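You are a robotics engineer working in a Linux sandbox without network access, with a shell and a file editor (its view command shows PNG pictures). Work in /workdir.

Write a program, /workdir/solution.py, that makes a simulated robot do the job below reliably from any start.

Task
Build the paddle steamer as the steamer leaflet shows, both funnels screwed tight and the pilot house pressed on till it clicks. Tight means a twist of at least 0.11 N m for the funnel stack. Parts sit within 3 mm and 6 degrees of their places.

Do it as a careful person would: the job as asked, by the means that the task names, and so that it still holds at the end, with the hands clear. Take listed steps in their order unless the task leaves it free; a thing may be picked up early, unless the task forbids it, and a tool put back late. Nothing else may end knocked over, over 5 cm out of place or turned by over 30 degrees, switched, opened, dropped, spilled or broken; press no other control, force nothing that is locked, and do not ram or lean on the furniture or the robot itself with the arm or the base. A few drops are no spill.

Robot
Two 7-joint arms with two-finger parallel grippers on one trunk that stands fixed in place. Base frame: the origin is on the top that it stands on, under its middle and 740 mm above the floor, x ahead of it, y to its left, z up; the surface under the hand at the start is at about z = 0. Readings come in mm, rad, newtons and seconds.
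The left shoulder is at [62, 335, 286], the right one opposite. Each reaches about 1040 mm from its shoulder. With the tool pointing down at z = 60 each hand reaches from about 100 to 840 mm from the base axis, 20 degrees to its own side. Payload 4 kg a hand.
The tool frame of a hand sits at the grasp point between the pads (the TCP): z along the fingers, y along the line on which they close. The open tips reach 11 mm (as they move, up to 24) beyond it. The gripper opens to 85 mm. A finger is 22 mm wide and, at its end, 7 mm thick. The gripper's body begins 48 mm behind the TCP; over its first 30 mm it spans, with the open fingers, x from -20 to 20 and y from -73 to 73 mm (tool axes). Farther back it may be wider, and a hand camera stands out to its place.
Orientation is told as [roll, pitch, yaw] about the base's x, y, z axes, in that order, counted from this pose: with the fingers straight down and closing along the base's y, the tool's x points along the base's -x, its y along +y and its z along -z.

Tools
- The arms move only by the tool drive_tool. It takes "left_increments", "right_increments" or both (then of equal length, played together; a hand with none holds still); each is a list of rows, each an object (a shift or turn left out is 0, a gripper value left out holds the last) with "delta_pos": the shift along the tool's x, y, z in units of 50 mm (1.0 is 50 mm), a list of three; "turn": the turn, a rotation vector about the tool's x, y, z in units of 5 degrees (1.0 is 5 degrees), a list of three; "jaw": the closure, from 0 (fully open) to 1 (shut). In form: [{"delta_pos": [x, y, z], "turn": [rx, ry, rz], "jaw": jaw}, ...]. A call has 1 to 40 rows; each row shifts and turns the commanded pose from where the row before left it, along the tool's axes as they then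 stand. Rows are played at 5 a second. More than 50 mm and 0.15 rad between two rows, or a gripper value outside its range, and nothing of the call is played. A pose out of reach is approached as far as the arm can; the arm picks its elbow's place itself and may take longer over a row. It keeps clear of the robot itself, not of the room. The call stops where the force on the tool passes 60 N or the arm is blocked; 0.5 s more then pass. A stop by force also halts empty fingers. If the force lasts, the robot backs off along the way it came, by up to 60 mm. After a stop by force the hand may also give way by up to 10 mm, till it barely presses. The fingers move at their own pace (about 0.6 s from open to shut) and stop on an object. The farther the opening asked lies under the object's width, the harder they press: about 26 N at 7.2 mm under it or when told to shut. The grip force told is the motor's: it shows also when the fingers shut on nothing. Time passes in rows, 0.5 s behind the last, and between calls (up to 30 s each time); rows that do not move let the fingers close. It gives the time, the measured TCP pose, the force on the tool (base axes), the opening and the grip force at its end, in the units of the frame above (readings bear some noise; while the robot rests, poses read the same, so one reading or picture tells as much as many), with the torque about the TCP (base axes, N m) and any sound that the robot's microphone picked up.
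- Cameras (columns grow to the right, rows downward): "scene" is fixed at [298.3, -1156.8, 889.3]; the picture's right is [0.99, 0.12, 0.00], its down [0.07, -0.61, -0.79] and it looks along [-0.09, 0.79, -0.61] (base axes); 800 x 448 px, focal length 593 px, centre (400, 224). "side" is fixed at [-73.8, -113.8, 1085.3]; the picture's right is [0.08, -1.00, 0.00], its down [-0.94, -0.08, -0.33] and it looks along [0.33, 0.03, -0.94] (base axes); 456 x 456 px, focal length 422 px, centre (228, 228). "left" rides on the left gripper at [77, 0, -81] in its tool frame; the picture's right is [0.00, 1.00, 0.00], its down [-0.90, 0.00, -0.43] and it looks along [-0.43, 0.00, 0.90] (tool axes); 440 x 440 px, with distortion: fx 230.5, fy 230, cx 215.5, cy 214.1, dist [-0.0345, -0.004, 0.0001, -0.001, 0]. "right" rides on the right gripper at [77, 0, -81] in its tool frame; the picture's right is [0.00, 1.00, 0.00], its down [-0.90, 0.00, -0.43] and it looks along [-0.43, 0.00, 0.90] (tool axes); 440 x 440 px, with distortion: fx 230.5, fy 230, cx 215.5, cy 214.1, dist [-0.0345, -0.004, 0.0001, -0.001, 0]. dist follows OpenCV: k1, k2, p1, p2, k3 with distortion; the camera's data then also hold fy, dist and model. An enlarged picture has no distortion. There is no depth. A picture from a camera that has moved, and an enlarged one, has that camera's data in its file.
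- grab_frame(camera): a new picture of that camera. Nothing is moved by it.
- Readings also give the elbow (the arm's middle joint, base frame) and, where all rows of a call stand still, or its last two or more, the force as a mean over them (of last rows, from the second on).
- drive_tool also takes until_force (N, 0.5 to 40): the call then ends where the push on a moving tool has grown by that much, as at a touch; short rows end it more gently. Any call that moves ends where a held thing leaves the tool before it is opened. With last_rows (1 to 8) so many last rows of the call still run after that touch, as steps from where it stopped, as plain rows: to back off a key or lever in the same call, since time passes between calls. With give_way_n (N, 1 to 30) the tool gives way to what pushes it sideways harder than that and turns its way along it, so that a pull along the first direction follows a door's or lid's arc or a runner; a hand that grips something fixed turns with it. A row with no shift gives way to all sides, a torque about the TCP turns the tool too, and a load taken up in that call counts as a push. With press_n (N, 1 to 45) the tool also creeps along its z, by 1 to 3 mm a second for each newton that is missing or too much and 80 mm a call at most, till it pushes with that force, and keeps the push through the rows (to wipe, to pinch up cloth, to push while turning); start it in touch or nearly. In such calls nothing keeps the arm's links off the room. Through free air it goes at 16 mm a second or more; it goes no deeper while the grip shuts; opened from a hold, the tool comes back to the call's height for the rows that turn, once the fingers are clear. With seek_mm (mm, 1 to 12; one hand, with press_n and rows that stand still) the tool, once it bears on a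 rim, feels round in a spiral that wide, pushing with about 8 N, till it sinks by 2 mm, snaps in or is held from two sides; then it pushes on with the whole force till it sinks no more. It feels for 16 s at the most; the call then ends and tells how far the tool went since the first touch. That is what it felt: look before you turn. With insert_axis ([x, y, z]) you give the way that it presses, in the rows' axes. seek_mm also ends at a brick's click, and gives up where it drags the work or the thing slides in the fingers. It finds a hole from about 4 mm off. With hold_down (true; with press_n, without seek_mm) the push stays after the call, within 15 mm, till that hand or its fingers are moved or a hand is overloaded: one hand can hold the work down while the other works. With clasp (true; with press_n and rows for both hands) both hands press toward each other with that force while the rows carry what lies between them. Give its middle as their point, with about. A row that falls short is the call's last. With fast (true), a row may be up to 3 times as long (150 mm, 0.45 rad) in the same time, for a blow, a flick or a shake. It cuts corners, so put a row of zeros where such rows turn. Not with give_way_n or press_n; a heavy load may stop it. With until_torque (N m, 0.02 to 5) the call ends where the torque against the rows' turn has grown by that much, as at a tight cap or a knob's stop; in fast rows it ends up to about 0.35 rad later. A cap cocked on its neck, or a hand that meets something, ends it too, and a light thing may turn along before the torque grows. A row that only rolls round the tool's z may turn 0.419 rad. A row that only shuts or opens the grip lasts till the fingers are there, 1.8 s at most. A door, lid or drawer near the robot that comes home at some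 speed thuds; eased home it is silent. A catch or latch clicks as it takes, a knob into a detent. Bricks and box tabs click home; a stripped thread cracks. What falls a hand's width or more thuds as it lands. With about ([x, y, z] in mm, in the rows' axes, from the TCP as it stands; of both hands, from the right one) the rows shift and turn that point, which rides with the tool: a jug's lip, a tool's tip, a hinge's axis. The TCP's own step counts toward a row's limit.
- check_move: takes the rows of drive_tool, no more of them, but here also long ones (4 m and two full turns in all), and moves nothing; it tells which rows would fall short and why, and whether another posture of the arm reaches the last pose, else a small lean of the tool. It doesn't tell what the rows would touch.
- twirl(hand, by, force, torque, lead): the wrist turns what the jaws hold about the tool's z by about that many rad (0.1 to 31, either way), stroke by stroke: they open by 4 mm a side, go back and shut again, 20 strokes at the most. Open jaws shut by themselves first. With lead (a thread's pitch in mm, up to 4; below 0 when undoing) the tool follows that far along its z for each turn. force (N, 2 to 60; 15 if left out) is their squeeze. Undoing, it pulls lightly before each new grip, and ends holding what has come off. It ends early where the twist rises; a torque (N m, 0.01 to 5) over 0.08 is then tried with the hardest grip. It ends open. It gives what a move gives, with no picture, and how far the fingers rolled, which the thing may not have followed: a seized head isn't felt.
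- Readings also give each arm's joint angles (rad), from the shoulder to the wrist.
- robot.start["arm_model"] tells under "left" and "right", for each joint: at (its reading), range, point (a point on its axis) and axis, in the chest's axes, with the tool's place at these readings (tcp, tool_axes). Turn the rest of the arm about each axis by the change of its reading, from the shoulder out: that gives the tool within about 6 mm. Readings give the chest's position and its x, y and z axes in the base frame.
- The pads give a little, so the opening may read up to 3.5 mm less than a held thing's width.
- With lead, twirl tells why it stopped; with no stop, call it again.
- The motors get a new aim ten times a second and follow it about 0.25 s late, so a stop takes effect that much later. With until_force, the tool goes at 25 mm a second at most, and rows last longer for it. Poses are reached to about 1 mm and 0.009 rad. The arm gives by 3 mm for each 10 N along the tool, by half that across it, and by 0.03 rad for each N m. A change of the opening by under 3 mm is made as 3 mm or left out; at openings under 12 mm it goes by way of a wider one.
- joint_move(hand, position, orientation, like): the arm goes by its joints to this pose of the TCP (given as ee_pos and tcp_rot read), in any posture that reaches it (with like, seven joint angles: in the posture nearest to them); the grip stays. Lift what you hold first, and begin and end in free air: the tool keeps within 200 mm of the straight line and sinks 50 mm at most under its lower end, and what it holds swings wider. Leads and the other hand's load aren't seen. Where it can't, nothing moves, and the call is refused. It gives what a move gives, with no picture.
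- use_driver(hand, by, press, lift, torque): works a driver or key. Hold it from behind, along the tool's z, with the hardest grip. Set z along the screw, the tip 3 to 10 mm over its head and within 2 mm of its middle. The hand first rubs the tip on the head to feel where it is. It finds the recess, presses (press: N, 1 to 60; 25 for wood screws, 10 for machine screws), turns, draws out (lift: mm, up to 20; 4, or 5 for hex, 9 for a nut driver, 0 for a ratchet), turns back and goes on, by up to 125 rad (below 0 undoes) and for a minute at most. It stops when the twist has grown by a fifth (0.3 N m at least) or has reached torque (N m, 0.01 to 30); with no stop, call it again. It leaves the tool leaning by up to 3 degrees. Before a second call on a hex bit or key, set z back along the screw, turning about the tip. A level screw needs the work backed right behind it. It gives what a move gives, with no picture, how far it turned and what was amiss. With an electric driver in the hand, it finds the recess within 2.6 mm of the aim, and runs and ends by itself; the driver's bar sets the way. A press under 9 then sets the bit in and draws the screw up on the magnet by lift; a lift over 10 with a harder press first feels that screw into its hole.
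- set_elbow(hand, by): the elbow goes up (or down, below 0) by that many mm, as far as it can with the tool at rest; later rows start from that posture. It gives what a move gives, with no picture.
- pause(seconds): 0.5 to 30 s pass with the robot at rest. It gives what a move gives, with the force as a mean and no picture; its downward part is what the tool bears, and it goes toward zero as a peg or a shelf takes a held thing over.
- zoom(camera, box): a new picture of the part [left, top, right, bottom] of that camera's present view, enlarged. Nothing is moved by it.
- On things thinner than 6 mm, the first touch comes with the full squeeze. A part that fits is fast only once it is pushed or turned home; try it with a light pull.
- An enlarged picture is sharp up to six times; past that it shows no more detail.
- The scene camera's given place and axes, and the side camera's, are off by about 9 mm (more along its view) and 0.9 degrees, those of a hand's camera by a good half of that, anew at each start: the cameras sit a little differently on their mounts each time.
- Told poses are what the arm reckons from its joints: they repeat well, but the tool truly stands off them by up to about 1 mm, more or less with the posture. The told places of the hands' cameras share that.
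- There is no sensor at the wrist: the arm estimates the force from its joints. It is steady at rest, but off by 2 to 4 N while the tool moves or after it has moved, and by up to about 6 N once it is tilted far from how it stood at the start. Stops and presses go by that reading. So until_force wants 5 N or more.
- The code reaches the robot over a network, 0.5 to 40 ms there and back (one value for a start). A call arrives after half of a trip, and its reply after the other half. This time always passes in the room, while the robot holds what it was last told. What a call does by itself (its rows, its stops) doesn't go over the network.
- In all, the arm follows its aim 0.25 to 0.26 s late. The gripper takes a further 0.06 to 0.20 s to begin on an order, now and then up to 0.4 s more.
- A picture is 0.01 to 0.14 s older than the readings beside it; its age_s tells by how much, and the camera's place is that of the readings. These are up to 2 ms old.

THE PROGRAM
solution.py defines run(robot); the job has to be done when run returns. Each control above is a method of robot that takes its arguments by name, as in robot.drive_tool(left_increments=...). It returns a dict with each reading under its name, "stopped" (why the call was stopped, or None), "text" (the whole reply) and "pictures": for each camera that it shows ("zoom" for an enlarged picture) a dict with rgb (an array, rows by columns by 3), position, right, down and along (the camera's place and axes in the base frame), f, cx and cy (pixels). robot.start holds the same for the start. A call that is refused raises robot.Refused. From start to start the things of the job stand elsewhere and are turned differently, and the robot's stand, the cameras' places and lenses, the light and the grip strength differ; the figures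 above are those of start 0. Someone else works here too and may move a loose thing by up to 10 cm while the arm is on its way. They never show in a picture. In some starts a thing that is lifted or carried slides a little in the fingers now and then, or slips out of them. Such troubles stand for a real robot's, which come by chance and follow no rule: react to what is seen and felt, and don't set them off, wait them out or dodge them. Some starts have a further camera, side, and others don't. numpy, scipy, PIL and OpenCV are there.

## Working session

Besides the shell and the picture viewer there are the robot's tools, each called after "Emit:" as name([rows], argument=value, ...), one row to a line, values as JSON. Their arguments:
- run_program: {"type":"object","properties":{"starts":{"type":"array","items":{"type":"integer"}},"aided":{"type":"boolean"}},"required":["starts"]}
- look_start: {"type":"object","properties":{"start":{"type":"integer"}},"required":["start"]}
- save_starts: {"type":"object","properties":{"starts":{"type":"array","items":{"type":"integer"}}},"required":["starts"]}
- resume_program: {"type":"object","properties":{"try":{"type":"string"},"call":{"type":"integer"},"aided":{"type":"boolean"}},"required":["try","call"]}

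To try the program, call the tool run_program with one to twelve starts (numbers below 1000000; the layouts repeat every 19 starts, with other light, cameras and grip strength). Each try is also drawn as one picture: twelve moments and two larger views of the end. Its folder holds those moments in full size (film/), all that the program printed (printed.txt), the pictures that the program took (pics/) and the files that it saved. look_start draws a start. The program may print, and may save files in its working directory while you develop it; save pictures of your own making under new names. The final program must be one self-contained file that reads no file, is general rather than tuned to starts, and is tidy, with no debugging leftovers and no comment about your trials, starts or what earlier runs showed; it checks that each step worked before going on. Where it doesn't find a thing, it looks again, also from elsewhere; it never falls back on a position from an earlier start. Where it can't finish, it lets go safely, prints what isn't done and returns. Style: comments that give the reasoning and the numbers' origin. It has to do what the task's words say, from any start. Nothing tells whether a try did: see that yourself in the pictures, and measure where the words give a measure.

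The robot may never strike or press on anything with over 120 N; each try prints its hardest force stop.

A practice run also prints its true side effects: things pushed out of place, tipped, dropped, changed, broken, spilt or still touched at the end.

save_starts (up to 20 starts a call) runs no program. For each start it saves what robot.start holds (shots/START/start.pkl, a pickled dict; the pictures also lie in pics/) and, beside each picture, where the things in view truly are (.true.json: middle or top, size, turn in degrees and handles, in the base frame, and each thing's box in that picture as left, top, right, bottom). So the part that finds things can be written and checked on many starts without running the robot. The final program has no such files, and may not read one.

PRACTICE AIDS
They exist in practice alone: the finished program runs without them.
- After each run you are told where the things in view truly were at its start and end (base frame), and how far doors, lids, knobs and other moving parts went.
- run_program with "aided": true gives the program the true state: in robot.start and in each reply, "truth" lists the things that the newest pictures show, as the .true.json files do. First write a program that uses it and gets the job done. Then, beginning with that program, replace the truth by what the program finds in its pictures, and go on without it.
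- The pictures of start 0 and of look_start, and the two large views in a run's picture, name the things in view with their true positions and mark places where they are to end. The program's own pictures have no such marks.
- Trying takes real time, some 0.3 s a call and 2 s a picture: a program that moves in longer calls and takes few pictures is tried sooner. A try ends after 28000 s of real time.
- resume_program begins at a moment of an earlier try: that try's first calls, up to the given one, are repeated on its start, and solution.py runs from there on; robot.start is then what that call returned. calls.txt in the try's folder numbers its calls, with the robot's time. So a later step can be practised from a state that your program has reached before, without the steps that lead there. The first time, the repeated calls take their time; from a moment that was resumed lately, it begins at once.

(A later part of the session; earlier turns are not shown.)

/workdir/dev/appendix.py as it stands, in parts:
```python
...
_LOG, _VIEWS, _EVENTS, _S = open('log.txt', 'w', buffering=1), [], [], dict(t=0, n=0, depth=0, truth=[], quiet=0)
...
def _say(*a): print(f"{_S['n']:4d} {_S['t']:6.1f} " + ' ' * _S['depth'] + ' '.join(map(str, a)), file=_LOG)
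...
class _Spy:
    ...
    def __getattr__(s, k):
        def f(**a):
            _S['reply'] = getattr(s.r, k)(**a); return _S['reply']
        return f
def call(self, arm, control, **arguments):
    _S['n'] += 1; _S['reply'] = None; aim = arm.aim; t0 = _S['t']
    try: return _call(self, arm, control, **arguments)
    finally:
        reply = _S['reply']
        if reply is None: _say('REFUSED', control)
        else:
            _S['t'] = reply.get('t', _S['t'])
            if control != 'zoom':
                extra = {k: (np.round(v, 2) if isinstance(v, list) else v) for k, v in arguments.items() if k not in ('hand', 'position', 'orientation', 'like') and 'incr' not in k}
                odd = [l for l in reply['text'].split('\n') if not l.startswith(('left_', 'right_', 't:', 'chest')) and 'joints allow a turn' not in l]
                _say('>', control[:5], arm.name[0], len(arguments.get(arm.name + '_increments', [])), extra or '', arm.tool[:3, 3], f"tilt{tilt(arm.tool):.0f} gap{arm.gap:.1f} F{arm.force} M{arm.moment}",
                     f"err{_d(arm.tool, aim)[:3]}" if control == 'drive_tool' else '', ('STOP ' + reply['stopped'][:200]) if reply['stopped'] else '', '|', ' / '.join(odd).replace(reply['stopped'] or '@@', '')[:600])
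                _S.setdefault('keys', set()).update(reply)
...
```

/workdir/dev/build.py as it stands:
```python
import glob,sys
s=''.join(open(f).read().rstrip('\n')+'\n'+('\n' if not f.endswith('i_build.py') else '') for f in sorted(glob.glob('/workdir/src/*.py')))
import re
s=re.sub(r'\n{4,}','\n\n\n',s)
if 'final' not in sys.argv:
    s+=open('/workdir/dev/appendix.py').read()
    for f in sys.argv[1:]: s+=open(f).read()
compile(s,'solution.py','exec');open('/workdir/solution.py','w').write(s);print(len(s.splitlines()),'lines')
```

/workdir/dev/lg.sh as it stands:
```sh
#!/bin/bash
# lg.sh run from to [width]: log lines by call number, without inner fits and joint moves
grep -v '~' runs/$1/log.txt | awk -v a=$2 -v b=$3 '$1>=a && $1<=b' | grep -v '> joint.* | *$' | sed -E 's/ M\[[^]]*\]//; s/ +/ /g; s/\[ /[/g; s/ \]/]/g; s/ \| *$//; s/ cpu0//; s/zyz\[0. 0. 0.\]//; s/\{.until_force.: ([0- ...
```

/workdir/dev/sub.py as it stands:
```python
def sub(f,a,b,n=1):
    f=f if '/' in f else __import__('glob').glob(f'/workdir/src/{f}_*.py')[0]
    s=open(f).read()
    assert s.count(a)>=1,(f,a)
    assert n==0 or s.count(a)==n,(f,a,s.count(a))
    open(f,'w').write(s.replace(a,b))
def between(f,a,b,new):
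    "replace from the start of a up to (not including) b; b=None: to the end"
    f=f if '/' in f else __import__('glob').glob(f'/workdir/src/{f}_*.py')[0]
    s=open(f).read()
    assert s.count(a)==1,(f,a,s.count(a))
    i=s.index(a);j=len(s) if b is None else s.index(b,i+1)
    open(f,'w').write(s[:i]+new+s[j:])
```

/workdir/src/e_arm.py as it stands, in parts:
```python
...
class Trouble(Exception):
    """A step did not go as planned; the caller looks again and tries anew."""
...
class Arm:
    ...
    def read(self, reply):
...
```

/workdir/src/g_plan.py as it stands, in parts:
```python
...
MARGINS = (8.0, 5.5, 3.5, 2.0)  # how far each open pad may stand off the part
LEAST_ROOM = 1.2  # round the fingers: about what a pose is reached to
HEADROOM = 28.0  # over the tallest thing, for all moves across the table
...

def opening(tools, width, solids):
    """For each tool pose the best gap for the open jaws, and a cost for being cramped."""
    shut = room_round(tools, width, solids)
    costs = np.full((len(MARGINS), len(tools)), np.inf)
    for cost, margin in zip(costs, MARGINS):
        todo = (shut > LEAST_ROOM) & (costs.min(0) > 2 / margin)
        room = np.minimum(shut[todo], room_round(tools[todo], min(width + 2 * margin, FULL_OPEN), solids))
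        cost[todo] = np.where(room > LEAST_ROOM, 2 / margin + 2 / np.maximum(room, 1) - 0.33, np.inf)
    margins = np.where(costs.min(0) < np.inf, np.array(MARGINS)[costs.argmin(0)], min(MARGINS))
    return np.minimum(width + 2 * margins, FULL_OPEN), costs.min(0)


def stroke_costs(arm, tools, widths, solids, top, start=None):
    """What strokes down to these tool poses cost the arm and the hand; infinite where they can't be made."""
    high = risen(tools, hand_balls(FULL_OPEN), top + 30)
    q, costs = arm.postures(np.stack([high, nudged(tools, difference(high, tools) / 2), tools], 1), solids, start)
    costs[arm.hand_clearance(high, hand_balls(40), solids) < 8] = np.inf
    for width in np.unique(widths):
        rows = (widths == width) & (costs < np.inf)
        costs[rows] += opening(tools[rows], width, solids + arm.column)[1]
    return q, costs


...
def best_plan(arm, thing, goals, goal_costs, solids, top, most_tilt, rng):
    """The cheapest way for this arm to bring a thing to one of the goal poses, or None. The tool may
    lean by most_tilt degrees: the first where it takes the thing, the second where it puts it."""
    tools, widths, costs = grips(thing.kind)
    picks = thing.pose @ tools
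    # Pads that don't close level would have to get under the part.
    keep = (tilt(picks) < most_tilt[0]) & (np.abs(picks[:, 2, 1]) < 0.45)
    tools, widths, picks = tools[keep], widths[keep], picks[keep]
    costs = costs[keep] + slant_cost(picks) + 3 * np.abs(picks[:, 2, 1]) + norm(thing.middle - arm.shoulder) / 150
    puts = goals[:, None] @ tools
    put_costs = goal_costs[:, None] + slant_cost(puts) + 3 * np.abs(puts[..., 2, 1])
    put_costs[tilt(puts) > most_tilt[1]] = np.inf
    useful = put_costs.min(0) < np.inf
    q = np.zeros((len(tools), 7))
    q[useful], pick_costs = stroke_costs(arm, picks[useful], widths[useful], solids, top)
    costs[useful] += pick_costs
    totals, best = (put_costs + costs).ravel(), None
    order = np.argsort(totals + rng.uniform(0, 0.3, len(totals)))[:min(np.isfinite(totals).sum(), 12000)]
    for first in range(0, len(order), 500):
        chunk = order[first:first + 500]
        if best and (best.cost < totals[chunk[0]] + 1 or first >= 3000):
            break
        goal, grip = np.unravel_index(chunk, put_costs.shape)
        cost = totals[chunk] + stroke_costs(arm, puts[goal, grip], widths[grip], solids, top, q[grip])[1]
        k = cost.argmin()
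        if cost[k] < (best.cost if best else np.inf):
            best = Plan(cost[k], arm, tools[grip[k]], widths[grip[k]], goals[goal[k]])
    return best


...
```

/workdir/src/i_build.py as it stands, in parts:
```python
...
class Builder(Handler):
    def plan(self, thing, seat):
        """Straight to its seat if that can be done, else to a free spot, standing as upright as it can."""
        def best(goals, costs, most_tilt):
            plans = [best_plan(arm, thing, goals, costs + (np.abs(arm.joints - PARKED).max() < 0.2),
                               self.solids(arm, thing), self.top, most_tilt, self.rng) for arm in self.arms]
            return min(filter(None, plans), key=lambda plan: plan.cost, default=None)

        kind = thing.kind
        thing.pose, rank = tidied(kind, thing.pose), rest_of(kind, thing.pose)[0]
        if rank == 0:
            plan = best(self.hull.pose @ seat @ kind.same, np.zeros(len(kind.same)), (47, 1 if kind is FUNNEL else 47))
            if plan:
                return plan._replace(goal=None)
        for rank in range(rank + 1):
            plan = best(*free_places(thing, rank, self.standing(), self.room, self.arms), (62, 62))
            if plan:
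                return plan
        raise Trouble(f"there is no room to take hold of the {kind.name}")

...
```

```bash
cd /workdir && dev/lg.sh 013_start2 223 238 220 | head -12; sed -n '224,230p' runs/013_start2/calls.txt | cut -c1-400; dev/lg.sh 013_start0 259 270 200 | grep -i 'refu\|!!'; grep -c REFUSED runs/013_start*/log.txt
```

```text
 223 315.5 > drive l 4 [201.2 426.3 55.8] tilt30 gap52.0 F[-3.7 -0.4 -1.4] err[-0.22 -0.79 0.27]
 224 317.2 > drive l 6 [201.8 426.8 170.6] tilt30 gap52.0 F[-1.9 -0.2 -0.5] err[0.38 -0.29 1.45]
 224 317.2 # fit_on left [-7. 0. 24.] 
 225 317.2 REFUSED joint_move
 225 317.2 !! fit_on NoWay the left arm can't get there
 225 317.2 # set_down left
 226 317.2 REFUSED joint_move
 228 318.9 REFUSED joint_move
 229 318.9 REFUSED joint_move
 230 318.9 REFUSED joint_move
 231 318.9 REFUSED joint_move
 232 318.9 REFUSED joint_move
224 317.2 s drive_tool
225 318.9 s joint_move
 259 375.1 !! fit_on Trouble the hull is not where it was
 269 396.8 REFUSED joint_move
 269 396.8 !! fit_on NoWay the left arm can't get there
 270 396.8 REFUSED joint_move
runs/013_start0/log.txt:5
runs/013_start2/log.txt:100
runs/013_start4/log.txt:0
runs/013_start5/log.txt:0
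```

```bash
cd /workdir && python3 - <<'E'
exec(open('dev/sub.py').read())
sub('dev/appendix.py',"""            _S['reply'] = getattr(s.r, k)(**a); return _S['reply']
""","""            try: _S['reply'] = getattr(s.r, k)(**a); return _S['reply']
            except s.Refused as e: _S['why'] = f"{e} {({k: np.round(v, 2) for k, v in a.items() if k in ('position', 'orientation', 'like')})}"; raise
""")
sub('dev/appendix.py',"_say('REFUSED', control)","_say('REFUSED', control, _S.get('why'), arm.joints)")
sub('g','LEAST_ROOM = 1.2  # round the fingers: about what a pose is reached to','LEAST_ROOM = 1.5  # round the fingers, in a plan; as it is carried out, that much may be used up')
sub('g','def opening(tools, width, solids):','def opening(tools, width, solids, least=0.0):')
sub('g','shut > LEAST_ROOM','shut > least')
sub('g','room > LEAST_ROOM','room > least')
sub('g','def stroke_costs(arm, tools, widths, solids, top, start=None):','def stroke_costs(arm, tools, widths, solids, top, least=0.0, start=None):')
sub('g','solids + arm.column)[1]','solids + arm.column, least)[1]')
sub('g','widths[useful], solids, top)','widths[useful], solids, top, LEAST_ROOM)')
sub('g','solids, top, q[grip])[1]','solids, top, LEAST_ROOM, q[grip])[1]')
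sub('i','''        raise Trouble(f"there is no room to take hold''','''        thing.lost = True  # perhaps it was not seen rightly
        raise Trouble(f"there is no room to take hold''')
E
python3 dev/build.py; export OMP_NUM_THREADS=1 OPENBLAS_NUM_THREADS=1; (python3 dev/t4.py 38 39 40 41 42 43 44 45 46 47 > /tmp/a.txt 2>&1 &  python3 dev/t4.py 48 49 50 51 52 53 54 55 56 > /tmp/b.txt 2>&1; wait); cat /tmp/a.txt /tmp/b.txt | sed 's/L-3000 R3000 3//'
```

```text
1962 lines
38  30s
39  hull[-46. -20.  -0.] yaw-0 tilt0/0 31s
40  saloon block[ 0. -1. -4.] yaw0 tilt2/0 paddle wheel[ 2.  2. -5.] yaw1 tilt1/0 31s
41  saloon block[-1.  3. -3.] yaw-0 tilt1/0 funnel[ 1. -0. -2.] yaw0 tilt98/103 30s
42  saloon block[ 2.  5. -1.] yaw-0 tilt1/0 promenade deck[ 2.  3. -1.] yaw-1 tilt2/0 paddle wheel[3. 4. 1.] yaw-0 tilt1/0 MISS funnel 35s
43  saloon block[-4.  4. -3.] yaw-0 tilt2/0 32s
44  MISS flagstaff 32s
45  saloon block[-0.  4.  0.] yaw0 tilt2/0 berth block[-2. -0. -0.] yaw179 tilt7/8 paddle wheel[-0.  4.  0.] yaw-0 tilt0/135 board[ 0.  1. -1.] yaw-180 tilt0/0 funnel[-1. -1. -1.] yaw0 tilt92/103 36s
46  paddle wheel[ 2.  3. -4.] yaw3 tilt4/21 28s
47  paddle wheel[ 0. -0. -4.] yaw-0 tilt1/0 board[ 1. -2. -0.] yaw-180 tilt0/0 28s
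48  berth block[-1. -0. -4.] yaw1 tilt3/0 board[ 0.  0. -0.] yaw-180 tilt0/0 MISS flagstaff 37s
49  funnel[-1. -0. -1.] yaw0 tilt96/103 31s
50  saloon block[-1.  2. -3.] yaw-0 tilt1/0 berth block[-1. -3. -2.] yaw0 tilt1/0 34s
51  board[-0. -0. -0.] yaw-180 tilt0/0 30s
52  32s
53  paddle wheel[ 1.  5. -9.] yaw-0 tilt0/0 29s
54  MISS flagstaff 36s
55  berth block[-1. -2. -3.] yaw-0 tilt2/0 32s
56  saloon block[-1.  3. -4.] yaw1 tilt1/0 board[ 2. -1.  0.] yaw-180 tilt0/0 28s
```

Emit:
run_program(starts=[0,2,4,5])

```text
start 0: the program ran to its end; ended at 1134 s after 647 calls; force stops 0; side effects: none; picture: runs/014_start0/film.png
truly, at the start (base frame, mm): steamer hull middle [313.0, -46.0, 54.0], turned -171.0 degrees; saloon block middle [179.0, 346.0, 24.0], turned -79.0 degrees; promenade deck middle [300.0, 271.0, 21.0], turned -93.0 degrees; berth block middle [211.0, -451.0, 22.0], turned -110.0 degrees; steamer roof middle [313.0, -361.0, 26.0], turned -95.0 degrees; paddle wheel middle [419.0, 279.0, 33.0], turned 34.0 degrees; toy barrel middle [330.0, 400.0, 24.0], turned -171.0 degrees; toy barrel middle [201.0, 228.0, 24.0], turned -26.0 degrees; toy flagstaff middle [328.0, -252.0, 44.0], turned -172.0 degrees; funnel stack middle [274.0, -229.0, 20.0], turned 165.0 degrees; funnel stack middle [436.0, -267.0, 21.0], turned 160.0 degrees; pilot house middle [346.0, -515.0, 14.0], turned -161.0 degrees; tower leaflet middle [604.0, -275.0, 133.0], turned -90.0 degrees; steamer leaflet middle [604.0, 185.0, 133.0], turned -90.0 degrees; fittings board middle [319.0, -357.0, 9.0], turned -95.0 degrees; long notched log middle [477.0, -751.0, 145.0], turned -90.0 degrees
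truly, at the end (base frame, mm): steamer hull middle [313.0, -27.0, 54.0], turned 131.0 degrees; saloon block middle [318.0, -33.0, 39.0], turned 131.0 degrees; promenade deck middle [316.0, -31.0, 58.0], turned 131.0 degrees; berth block middle [318.0, -33.0, 75.0], turned 130.0 degrees; steamer roof middle [315.0, -29.0, 96.0], turned 130.0 degrees; paddle wheel middle [401.0, -130.0, 30.0], turned 131.0 degrees; toy barrel middle [256.0, 63.0, 33.0], turned 45.0 degrees; toy barrel middle [232.0, 43.0, 33.0], turned -56.0 degrees; toy flagstaff middle [225.0, 76.0, 59.0], turned 131.0 degrees; funnel stack middle [315.0, -29.0, 122.0], turned -20.0 degrees; funnel stack middle [348.0, -68.0, 122.0], turned -156.0 degrees; pilot house middle [422.0, -540.0, 14.0], turned -120.0 degrees; long notched log middle [442.0, -750.0, 145.0], turned -90.0 degrees; long notched log middle [407.0, -750.0, 145.0], turned -91.0 degrees; long notched log middle [477.0, -751.0, 145.0], turned -90.0 degrees; long notched log middle [372.0, -749.0, 145.0], turned -91.0 degrees
truly, parts that move: mitre lock knob turns from 0 (shut) to 120 (open) degrees: -0 at the start, -0 to -0 on the way, -0 at the end
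Not done: the pilot house could not be built in

start 2: the program ran to its end; ended at 376 s after 326 calls; force stops 0; side effects: boat saloon is still touched; picture: runs/014_start2/film.png
truly, at the start (base frame, mm): steamer hull middle [266.0, 126.0, 54.0], turned 30.0 degrees; saloon block middle [180.0, 443.0, 24.0], turned -36.0 degrees; promenade deck middle [315.0, 426.0, 21.0], turned -90.0 degrees; berth block middle [191.0, -100.0, 22.0], turned 131.0 degrees; steamer roof middle [223.0, -223.0, 23.0], turned -5.0 degrees; paddle wheel middle [424.0, 550.0, 33.0], turned 46.0 degrees; toy barrel middle [385.0, 437.0, 24.0], turned -95.0 degrees; toy barrel middle [294.0, 541.0, 24.0], turned 129.0 degrees; toy flagstaff middle [279.0, -67.0, 44.0], turned 41.0 degrees; funnel stack middle [422.0, -151.0, 21.0], turned 161.0 degrees; funnel stack middle [330.0, -305.0, 21.0], turned 134.0 degrees; pilot house middle [362.0, -189.0, 24.0], turned -71.0 degrees; steamer leaflet middle [584.0, 386.0, 133.0], turned -90.0 degrees; tower leaflet middle [604.0, -75.0, 133.0], turned -90.0 degrees; deck board middle [320.0, 429.0, 9.0], turned -90.0 degrees; fittings board middle [299.0, -184.0, 9.0], turned -90.0 degrees
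truly, at the end (base frame, mm): steamer hull middle [267.0, 127.0, 54.0], turned 30.0 degrees; saloon block middle [216.0, 416.0, 231.0], turned -36.0 degrees; promenade deck middle [315.0, 426.0, 21.0], turned -90.0 degrees; berth block middle [191.0, -100.0, 22.0], turned 131.0 degrees; steamer roof middle [223.0, -223.0, 23.0], turned -5.0 degrees; paddle wheel middle [149.0, 60.0, 30.0], turned 29.0 degrees; toy barrel middle [350.0, 193.0, 33.0], turned -94.0 degrees; toy barrel middle [367.0, 165.0, 33.0], turned 11.0 degrees; toy flagstaff middle [279.0, -67.0, 44.0], turned 41.0 degrees; funnel stack middle [422.0, -151.0, 21.0], turned 161.0 degrees; funnel stack middle [330.0, -305.0, 21.0], turned 134.0 degrees; pilot house middle [362.0, -189.0, 24.0], turned -71.0 degrees; deck board middle [320.0, 429.0, 9.0], turned -90.0 degrees; steamer leaflet middle [584.0, 386.0, 133.0], turned -90.0 degrees
Not done: the saloon block could not be built in

start 4: the program ran to its end; ended at 254 s after 161 calls; force stops 0; side effects: none; picture: runs/014_start4/film.png
truly, at the start (base frame, mm): steamer hull middle [308.0, 94.0, 54.0], turned 29.0 degrees; saloon block middle [178.0, 441.0, 24.0], turned 6.0 degrees; promenade deck middle [296.0, 468.0, 21.0], turned -86.0 degrees; berth block middle [265.0, -173.0, 22.0], turned 93.0 degrees; steamer roof middle [450.0, -273.0, 22.0], turned 98.0 degrees; paddle wheel middle [390.0, 556.0, 33.0], turned -86.0 degrees; toy barrel middle [269.0, 350.0, 24.0], turned -5.0 degrees; toy barrel middle [177.0, 354.0, 24.0], turned -72.0 degrees; toy flagstaff middle [332.0, -353.0, 35.0], turned -5.0 degrees; funnel stack middle [105.0, -91.0, 12.0], turned -175.0 degrees; funnel stack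 middle [253.0, -299.0, 21.0], turned 165.0 degrees; pilot house middle [415.0, -87.0, 24.0], turned -37.0 degrees; steamer leaflet middle [596.0, 329.0, 133.0], turned -91.0 degrees; tower leaflet middle [604.0, -125.0, 133.0], turned -90.0 degrees; fittings board middle [336.0, -194.0, 9.0], turned -92.0 degrees; deck board middle [301.0, 470.0, 9.0], turned -86.0 degrees
truly, at the end (base frame, mm): steamer hull middle [308.0, 94.0, 54.0], turned 29.0 degrees; saloon block middle [178.0, 441.0, 24.0], turned 6.0 degrees; promenade deck middle [296.0, 468.0, 21.0], turned -86.0 degrees; berth block middle [265.0, -173.0, 22.0], turned 93.0 degrees; steamer roof middle [450.0, -273.0, 22.0], turned 98.0 degrees; paddle wheel middle [390.0, 556.0, 33.0], turned -86.0 degrees; toy barrel middle [269.0, 350.0, 24.0], turned -5.0 degrees; toy barrel middle [401.0, 178.0, 35.0], turned -18.0 degrees; toy flagstaff middle [332.0, -353.0, 35.0], turned -5.0 degrees; funnel stack middle [105.0, -91.0, 12.0], turned -175.0 degrees; funnel stack middle [253.0, -299.0, 21.0], turned 165.0 degrees; pilot house middle [415.0, -87.0, 24.0], turned -37.0 degrees; steamer leaflet middle [596.0, 329.0, 133.0], turned -91.0 degrees; deck board middle [301.0, 470.0, 9.0], turned -86.0 degrees; tower leaflet middle [604.0, -125.0, 133.0], turned -90.0 degrees; fittings board middle [336.0, -194.0, 9.0], turned -92.0 degrees
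Not done: the barrel could not be built in

start 5: the program ran to its end; ended at 2062 s after 1006 calls; force stops 0; side effects: none; picture: runs/014_start5/film.png
truly, at the start (base frame, mm): steamer hull middle [274.0, 35.0, 54.0], turned -158.0 degrees; saloon block middle [183.0, 325.0, 24.0], turned 72.0 degrees; promenade deck middle [316.0, 372.0, 21.0], turned -94.0 degrees; berth block middle [205.0, -252.0, 22.0], turned 150.0 degrees; steamer roof middle [312.0, -259.0, 26.0], turned -92.0 degrees; paddle wheel middle [422.0, 478.0, 33.0], turned -136.0 degrees; toy barrel middle [331.0, 247.0, 24.0], turned -85.0 degrees; toy barrel middle [491.0, 192.0, 11.0], turned -88.0 degrees; toy flagstaff middle [187.0, -158.0, 44.0], turned -139.0 degrees; funnel stack middle [458.0, -155.0, 20.0], turned 98.0 degrees; funnel stack middle [216.0, -350.0, 21.0], turned 119.0 degrees; pilot house middle [331.0, -95.0, 14.0], turned -171.0 degrees; tower leaflet middle [604.0, -175.0, 133.0], turned -90.0 degrees; fittings board middle [317.0, -255.0, 9.0], turned -92.0 degrees; steamer leaflet middle [604.0, 285.0, 133.0], turned -90.0 degrees; deck board middle [321.0, 374.0, 9.0], turned -94.0 degrees
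truly, at the end (base frame, mm): steamer hull middle [387.0, -154.0, 66.0], turned 53.0 degrees; saloon block middle [381.0, -160.0, 51.0], turned 53.0 degrees; promenade deck middle [385.0, -157.0, 70.0], turned 53.0 degrees; berth block middle [384.0, -160.0, 87.0], turned 53.0 degrees; steamer roof middle [388.0, -156.0, 108.0], turned 53.0 degrees; paddle wheel middle [304.0, -262.0, 49.0], turned 55.0 degrees; toy barrel middle [174.0, -84.0, 11.0], turned 103.0 degrees; toy barrel middle [492.0, -193.0, 11.0], turned 34.0 degrees; toy flagstaff middle [467.0, -177.0, 5.0], turned 151.0 degrees; funnel stack middle [391.0, -155.0, 134.0], turned 15.0 degrees; funnel stack middle [360.0, -196.0, 137.0], turned 83.0 degrees; pilot house middle [418.0, -119.0, 120.0], turned -37.0 degrees; deck board middle [321.0, 374.0, 9.0], turned -94.0 degrees
truly, parts that move: mitre gauge head turns from 0 (shut) to 60 (open) degrees: -0 at the start, -0 to -0 on the way, -0 at the end
Not done: the pilot house could not be built in
```

```bash
cd /workdir && cat > dev/tr.sh <<'E'
#!/bin/bash
# troubles and steps, one line a run
for r in "$@"; do for d in runs/$r*; do echo -n "${d#runs/}: "; grep -E '!!|# build_in|seek_mm|Traceback' $d/log.txt | sed -E 's/^ *([0-9]+) +[0-9.]+ +# build_in (...).*/\2/; s/^ *([0-9]+) +[0-9.]+ +> .*seek_mm.*/[\1 seek]/; s/^ *([0-9]+) +[0-9.]+ +!! ([a-z_]+) (Trouble|NoWay) (the )?(.*)/[\1 \2: \5]/' | tr '\n' ' ' | cut -c1-${W:-1500}; echo; done; done
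E
chmod +x dev/tr.sh; dev/tr.sh 014; grep -h -m2 REFUSED runs/014_start*/log.txt | cut -c1-600
```

```text
014_start0: BAR BAR WHE SAL DEC BER [259 side_look: hull is not where it was s0] ROO FUN FUN [436 inspect: hull is not where it was s1] FLA HOU [516 reach: pilot house is not where it was s2] [646 build_in: pilot house could not be built in s3] 

014_start2: BAR BAR WHE [132 pick_up: paddle wheel slipped out of the fingers s0] SAL [217 fit_on: left arm can't get there s1] [230 set_down: there is no free place for the saloon block s2] [242 set_down: there is no free place for the saloon block s3] [254 set_down: there is no free place for the saloon block s4] [266 set_down: there is no free place for the saloon block s5] [278 set_down: there is no free place for the saloon block s6] [290 set_down: there is no free place for the saloon block s7] [302 set_down: there is no free place for the saloon block s8] [314 set_down: there is no free place for the saloon block s9] [326 set_down: there is no free place for the saloon block s10] [326 build_in: saloon block could not be built in s11] 

014_start4: BAR [97 reach: barrel is not where it was s0] [109 pick_up: jaws did not close well on the barrel s1] [118 pick_up: jaws did not close well on the barrel s2] [123 reach: barrel is not where it was s3] [130 reach: barrel is not where it was s4] [138 reach: barrel is not where it was s5] [143 plan: there is no room to take hold of the barrel s6] [151 reach: barrel is not where it was s7] [160 reach: barrel is not where it was s8] [160 build_in: barrel could not be built in s9] 

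014_start5: BAR BAR WHE SAL [192 fit_on: left arm can't get there s0] DEC BER ROO FUN FUN [503 inspect: hull is not where it was s1] FLA HOU [579 set_down: pilot house slipped out of the fingers s2] [656 side_look: hull is not where it was s3] [674 search: pilot house slipped out of the fingers s4] [758 search: hull is nowhere to be seen s5] [841 search: hull is nowhere to be seen s6] [923 search: hull is nowhere to be seen s7] [1006 search: hull is nowhere to be seen s8] [1006 build_in: pilot house could not be built in s9] 

 217  361.3   REFUSED joint_move it found no way there; nothing moved {'position': array([324.33, 509.78, 408.27]), 'orientation': array([-0.1 , -0.27,  0.95]), 'like': array([-0.6 , -0.2 ,  0.  ,  1.75,  0.  ,  1.3 ,  2.81])} [-1.    0.71 -1.46  2.3   0.7   1.46  2.81]
 218  361.3   REFUSED joint_move it found no way there; nothing moved {'position': array([217.93, 608.03, 408.27]), 'orientation': array([-0.25, -0.15,  2.11]), 'like': array([-1.06, -0.2 ,  0.  ,  1.75,  0.  ,  1.3 ,  2.1 ])} [-1.    0.71 -1.46  2.3   0.7   1.46  2.81]
 192  295.3   REFUSED joint_move it found no way there; nothing moved {'position': array([401.46, 425.37, 494.42]), 'orientation': array([ 0.06, -0.41, -0.35]), 'like': array([ 0.07, -0.16,  0.45,  1.47, -0.16,  1.47, -2.42])} [ 0.23  0.62  1.5   2.35 -0.54  1.39 -2.69]
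 379  482.1   REFUSED joint_move it found no way there; nothing moved {'position': array([ 214.05, -411.16,  230.84]), 'orientation': array([0.02, 1.03, 0.55]), 'like': array([ 0.55,  0.57,  0.59,  2.03,  0.23,  1.51, -2.62])} [0.12 0.26 0.02 2.24 0.13 1.11 0.17]
```

```bash
cd /workdir; ls; wc -l src/*.py dev/*; cat src/i_build.py
```

```text
dev
pics
runs
shots
solution.py
src
start0
v
    162 src/a_geometry.py
    172 src/b_shape.py
    161 src/c_parts.py
    289 src/d_vision.py
    296 src/e_arm.py
    169 src/f_world.py
    130 src/g_plan.py
    187 src/h_eyes.py
    288 src/i_build.py
    102 dev/appendix.py
     29 dev/base0.py
     44 dev/base1.py
      8 dev/build.py
     17 dev/cal.pkl
     46 dev/collect.py
      8 dev/ev.py
     79 dev/explore_lib.py
     19 dev/handview.py
     39 dev/kin.py
     12 dev/kin0.py
      3 dev/lg.sh
     60 dev/lib.py
      7 dev/list.py
      6 dev/m1.py
     13 dev/m2.pkl
     19 dev/m2.py
     18 dev/m3.pkl
     34 dev/m3.py
     24 dev/m4.py
     22 dev/m5.py
     91 dev/meas.py
     31 dev/meas_models.py
      9 dev/mont.py
     17 dev/ortho.py
   6087 dev/pix.npy
     16 dev/rect.py
      8 dev/showsurvey.py
     18 dev/showtag.py
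     13 dev/sub.py
     15 dev/t1.py
     31 dev/t2.py
     17 dev/t3.py
     25 dev/t4.py
     44 dev/t5.py
     20 dev/tg.py
      3 dev/tr.sh
    115 dev/worlds.pkl
   9023 total

# ----------------------------------------------------------------------------------------------
# Handling: taking a part, and putting it down on the table or on its seat.
# ----------------------------------------------------------------------------------------------

TOUCH = 8.0  # N; the force reading is off by up to 4 N in motion


class Handler(Scout):

    def over(self, arm, tools, width, costs=0.0, but=None):
        """Goes high over the best of these tool poses, in a posture that serves for the stroke down to it."""
        if not len(tools):
            raise NoWay("the part is held the wrong way for that")
        q, more = stroke_costs(arm, tools, np.full(len(tools), width), self.solids(arm, but), self.top)
        return self.go(arm, risen(tools, arm.balls, self.top), costs + more + slant_cost(tools), q)

    def lower(self, arm, *tools, gap=None):
        """Down through what should be free air."""
        if self.drive(arm, *tools, step=5, gap=gap, until_force=1.5 * TOUCH):
            raise Trouble(f"the {arm.name} hand met something on its way down")

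    def confirm(self, thing, views, fresh, sure=True):
        """Brings a thing's pose up to date with fresh views, which join the earlier ones unless it has been
        moved since. If it can't be made out any more, it is lost, or (not sure) taken to be in the dark."""
        shape, others = thing.kind.shape, solids_of(self.standing(thing))
        if paint_seen(shape, thing.pose, fresh, others)[0].sum() < 0.03 * shape.areas.sum():
            return  # it is hidden
        if views:
            self.track(thing, views + fresh, 4)
            if fit(shape, thing.pose, fresh, 0.9, others, belief(thing.pose, 0.2, 0.002))[1] > 0.45:
                return views.extend(fresh)
        if sure:
            if not self.track(thing, fresh, 6, thing.kind.alike):
                thing.lost = True
                raise Trouble(f"the {thing.kind.name} is not where it was")
            views[:] = fresh

    def reach(self, thing, plan):
        """Brings the open jaws round a thing. It is looked at from high up, from just over it and from
        between the jaws, as it may be moved at any time."""
        arm, planned, views = plan.arm, thing.pose, []
        self.over(arm, planned[None] @ plan.tool, plan.width, but=thing)
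        for stage in range(3):
            self.confirm(thing, views, self.snap(arm, thing.corners, 8 if stage else 20), stage < 2)
            thing.pose = nearest(thing.kind, thing.pose, planned)
            tool, change = thing.pose @ plan.tool, difference(thing.pose, planned)
            gap, cost = opening(tool[None], plan.width, self.solids(arm, thing))
            if norm(change[:3]) > 20 or norm(change[3:]) > 0.2 or cost[0] == np.inf:
                raise Trouble(f"the {thing.kind.name} lies otherwise than was thought")
            if stage == 0:
                self.lower(arm, risen(tool, hand_balls(gap[0]), thing.corners[:, 2].max() + 12 - HEADROOM), gap=gap[0])
            elif norm(difference(tool, arm.aim)[:3]) > 1.5:
                self.lower(arm, pose([*tool[:2, 3], arm.aim[2, 3]], tool[:3, :3]), tool, gap=gap[0])

    def pick_up(self, thing, plan):
        arm = plan.arm
        self.reach(thing, plan)
        gap = arm.gap
        self.jaws(arm, 0)
        if not -5 < arm.gap - plan.width < 2:  # the pads give by up to 3.5 mm
            self.jaws(arm, gap)
            raise Trouble(f"the jaws did not close well on the {thing.kind.name}")
        arm.held, arm.grip, arm.width = thing, inverse(arm.tool) @ thing.pose, plan.width
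        self.check_grip(arm)
        self.drive(arm, shifted(arm.aim, 15 * Z), step=5)
        self.rise(arm)

    def check_grip(self, arm):
        """Measures how the part sits in the hand. Across the pads it goes with the fingers. One view can't tell
        its distance well, so along the pads the old grip stands unless the part has plainly slid or swung."""
        kind, T, axes = arm.held.kind, arm.tool @ arm.grip, arm.tool[:3, :3]
        views = self.snap(arm, apply(T, kind.shape.corners), 10, held_hides=False)
        pads = arm.tool @ pose((tip_reach(arm.width) - 8) * Z)

        def best(T, moves, span, shift, turn):
            starts = pads @ pose(moves[:, :3], rot(Y, moves[:, 3])) @ inverse(pads) @ T
            known = [shift, 2, shift], [0.02, turn, 0.02], axes
            return max((fit(kind.shape, start, views, span, Solids(), belief(start, *known)) for start in starts),
                       key=lambda found: found[1])

        T, share = best(T, np.outer([0, -1.5, 1.5], [0, 1, 0, 0]), 1.5, 0.6, 0.02)
        for slides, turns, good in ((range(-9, 10, 3), [0], 0.92), ((-12, -6, 0, 6, 12), (-0.4, -0.2, 0.2, 0.4), 0.6)):
            if share < good:
                moves = np.array([(0.7 * way, 0, 0.7 * way, turn) for way in slides for turn in turns])
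                found, new = best(T, moves, 3.5, 4, 0.1)
                if new > share + 0.1:
                    T, share = found, new
        arm.grip = inverse(arm.tool) @ T

    def let_go(self, arm):
        gap = opening(arm.tool[None], arm.width, self.solids(arm))[0][0]
        thing, arm.held = arm.held, None
        self.put(thing, arm.tool @ arm.grip)
        self.jaws(arm, gap)

    def feel_down(self, arm, tool, entry):
        """Down to 2 mm under a tool pose, or till a touch; gives the height left. A stop comes 0.25 s late,
        so the rows are 1 mm long where a touch is to be expected: round the entry, and at the end."""
        heights = [arm.aim[2, 3] - tool[2, 3]]
        while heights[-1] > -2:
            heights.append(heights[-1] - (4 if 7 < heights[-1] < entry - 5 else 1))
        self.drive(arm, *shifted(tool, np.outer(heights, Z)), step=5, until_force=TOUCH)
        return arm.tool[2, 3] - tool[2, 3]

    def push(self, arm, force, rows=3, **options):
        """Presses straight down."""
        reply = self.rows(arm, [{}] * rows, press_n=force, insert_axis=(-arm.tool[2, :3]).tolist(), **options)
        arm.aim = arm.tool
        return reply

    def set_down(self, arm):
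        """Stands the held part on a free spot, as nearly upright as the grip allows."""
        thing = arm.held
        for rank in range(len(thing.kind.rests)):
            goals, costs = free_places(thing, rank, self.standing(), self.room, self.arms)
            tools = goals @ inverse(arm.grip)
            keep = (tilt(tools) < 68) & (np.abs(tools[:, 2, 1]) < 0.55)
            with contextlib.suppress(NoWay):
                goal = goals[keep][self.over(arm, tools[keep], arm.width, costs[keep])]
                break
        else:
            raise Trouble(f"there is no free place for the {thing.kind.name}")
        for height in (20, 4):
            self.check_grip(arm)
            tool = goal @ inverse(arm.grip)
            self.lower(arm, shifted(tool, height * Z))
        if self.feel_down(arm, shifted(tool, -3 * Z), 0) > 7:
            raise Trouble(f"the spot for the {thing.kind.name} was not free")
        self.let_go(arm)

    def side_look(self, arm, base):
        """The held part hides its seat from right above, so the hand first goes aside for a look."""
        high, posture = arm.aim, arm.joints
        tools = shifted(high, np.concatenate([ANY_TURN[::3, 0] * way for way in (60, 110)]))
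        points = base.corners[::3]
        screen, seen = hand_screen(arm.gap) + arm.held.kind.shape.solids.at(arm.grip), []
        for tool in tools:
            p = apply(inverse(tool @ CAMERA_MOUNT), points)
            eye = (tool @ CAMERA_MOUNT)[:3, 3]
            seen.append((~screen.at(tool).hide(eye, points) & (np.abs(p[:, :2]).max(1) < 0.85 * p[:, 2])).mean())
        views = []
        with contextlib.suppress(NoWay):
            self.go(arm, tools, norm(difference(tools, high)[:, :3]) / 100 - 5 * np.array(seen))
            self.confirm(base, views, self.snap(arm, base.corners, 12))
            self.travel(arm, arm.follow(posture, high))
        return views

    def fit_on(self, arm, seat):
        """Lines the held part up over its seat and lowers it there."""
        thing, kind = arm.held, arm.held.kind
        seats = seat @ kind.same
        tools = self.hull.pose @ seats @ inverse(arm.grip)
        keep = (tilt(tools) < (8 if kind is FUNNEL else 55)) & (np.abs(tools[:, 2, 1]) < 0.55)
        seat = seats[keep][self.over(arm, tools[keep], arm.width)]
        views = self.side_look(arm, self.hull)
        for height in (kind.entry + 6, kind.entry + 3):
            self.check_grip(arm)
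            self.confirm(self.hull, views, self.snap(arm, self.hull.corners, 8))
            goal = self.hull.pose @ seat
            if kind is HOUSE:  # its peg is on the roof, which has some play on the posts
                roof = next(part for part in self.things if part.kind is ROOF)
                self.track(roof, views + self.snap(arm, roof.corners, 8), 3)
                goal = roof.pose @ inverse(roof.seat) @ seat
            tool = goal @ inverse(arm.grip)
            self.lower(arm, shifted(tool, height * Z))
        enough = kind.entry - 2 if kind in (FUNNEL, HOUSE) else 2
        left = self.feel_down(arm, tool, kind.entry)
        if left > enough:
            self.push(arm, 10, seek_mm=5)
            left = self.feel_down(arm, pose([*arm.aim[:2, 3], tool[2, 3]], tool[:3, :3]), kind.entry)
        self.check_grip(arm)
        if (arm.tool @ arm.grip)[2, 3] - goal[2, 3] > enough + 0.5:
            raise Trouble(f"the {kind.name} stuck over its seat")


# ----------------------------------------------------------------------------------------------
# Building.
# ----------------------------------------------------------------------------------------------

TWIST = 0.17  # N m: half as much again as "tight", to cover the error of the torque reading


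class Builder(Handler):

    def plan(self, thing, seat):
        """Straight to its seat if that can be done, else to a free spot, standing as upright as it can."""
        def best(goals, costs, most_tilt):
            plans = [best_plan(arm, thing, goals, costs + (np.abs(arm.joints - PARKED).max() < 0.2),
                               self.solids(arm, thing), self.top, most_tilt, self.rng) for arm in self.arms]
            return min(filter(None, plans), key=lambda plan: plan.cost, default=None)

        kind = thing.kind
        thing.pose, rank = tidied(kind, thing.pose), rest_of(kind, thing.pose)[0]
        if rank == 0:
            plan = best(self.hull.pose @ seat @ kind.same, np.zeros(len(kind.same)), (47, 1 if kind is FUNNEL else 47))
            if plan:
                return plan._replace(goal=None)
        for rank in range(rank + 1):
            plan = best(*free_places(thing, rank, self.standing(), self.room, self.arms), (62, 62))
            if plan:
                return plan
        thing.lost = True  # perhaps it was not seen rightly
        raise Trouble(f"there is no room to take hold of the {kind.name}")

    def offset(self, thing, seat):
        """How far a part is off its seat: sideways and upwards in mm, and in degrees. The wheel is free to spin."""
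        change = difference(nearest(thing.kind, inverse(self.hull.pose) @ thing.pose, seat), seat)
        return norm(change[:2]), change[2], np.degrees(norm(change[3:] * [1, thing.kind is not WHEEL, 1]))

    def on_guide(self, thing, seat):
        aside, up, turn = self.offset(thing, seat)
        return aside < 3 and turn < 8 and -3 < up < (thing.kind.entry if thing.kind in (FUNNEL, HOUSE) else 2.5)

    def tighten(self, arm):
        arm.held = None
        for _ in range(3):
            reply = self.call(arm, "twirl", hand=arm.name, by=31.0, force=15, torque=TWIST, lead=THREAD_PITCH)
            arm.aim = arm.tool
            if reply["stopped"]:
                break

    def press(self, arm):
        for force in (15, 25, 35, 45):
            if "click" in self.push(arm, force, 8)["text"]:
                break

    def inspect(self, arm, thing):
        """Looks at a part that has just been let go, from where the hand is and from higher up."""
        views = self.snap(arm, thing.corners, 8)
        self.rise(arm)
        views += self.snap(arm, thing.corners, 8) + self.snap(arm, self.hull.corners, 8)
        others = solids_of(self.standing(thing))
        T, share = fit(thing.kind.shape, thing.pose, views, 3, others, belief(thing.pose, 1.5, 0.04))
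        thing.pose, thing.lost = T, not support(thing.kind, T, share, views, others)
        self.confirm(self.hull, [], views)

    def advance(self, thing, seat, staged):
        """Takes one part a stage further towards its seat."""
        arm = next((arm for arm in self.arms if arm.held is thing), None)
        if not arm:
            plan = self.plan(thing, seat)
            arm, staged = plan.arm, plan.goal is not None
            self.pick_up(thing, plan)
        if staged:
            return self.set_down(arm)
        self.fit_on(arm, seat)
        if thing.kind is FUNNEL:
            self.tighten(arm)
            thing.pose = self.hull.pose @ seat
        else:
            if thing.kind is HOUSE:
                self.press(arm)
            self.let_go(arm)
        return self.inspect(arm, thing)

    def build_in(self, kind, seat):
        """One step of the leaflet. Whatever goes wrong, it goes on from where the part then is."""
        thing = min((thing for thing in self.things if thing.kind is kind and thing.seat is None), key=lambda t: t.lost)
        misses = 0
        for _ in range(10):
            try:
                for lost in (self.hull, thing):
                    if lost.lost:
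                        self.regain(lost)
                held = any(arm.held for arm in self.arms)
                if not held and self.on_guide(thing, seat):
                    thing.seat = seat
                    return self.put(self.hull, self.hull.pose)
                misses *= held
                self.advance(thing, seat, misses > 2)
            except NoWay:
                misses = 3
            except Trouble:
                misses += 1
        raise Trouble(f"the {kind.name} could not be built in")


def run(robot):
    builder = Builder(robot)
    try:
        builder.survey()
        for kind, seat in STEPS:
            builder.build_in(kind, pose(seat))
    except Trouble as trouble:
        print("Not done:", trouble)
    for arm in builder.arms:
        builder.rise(arm)
```

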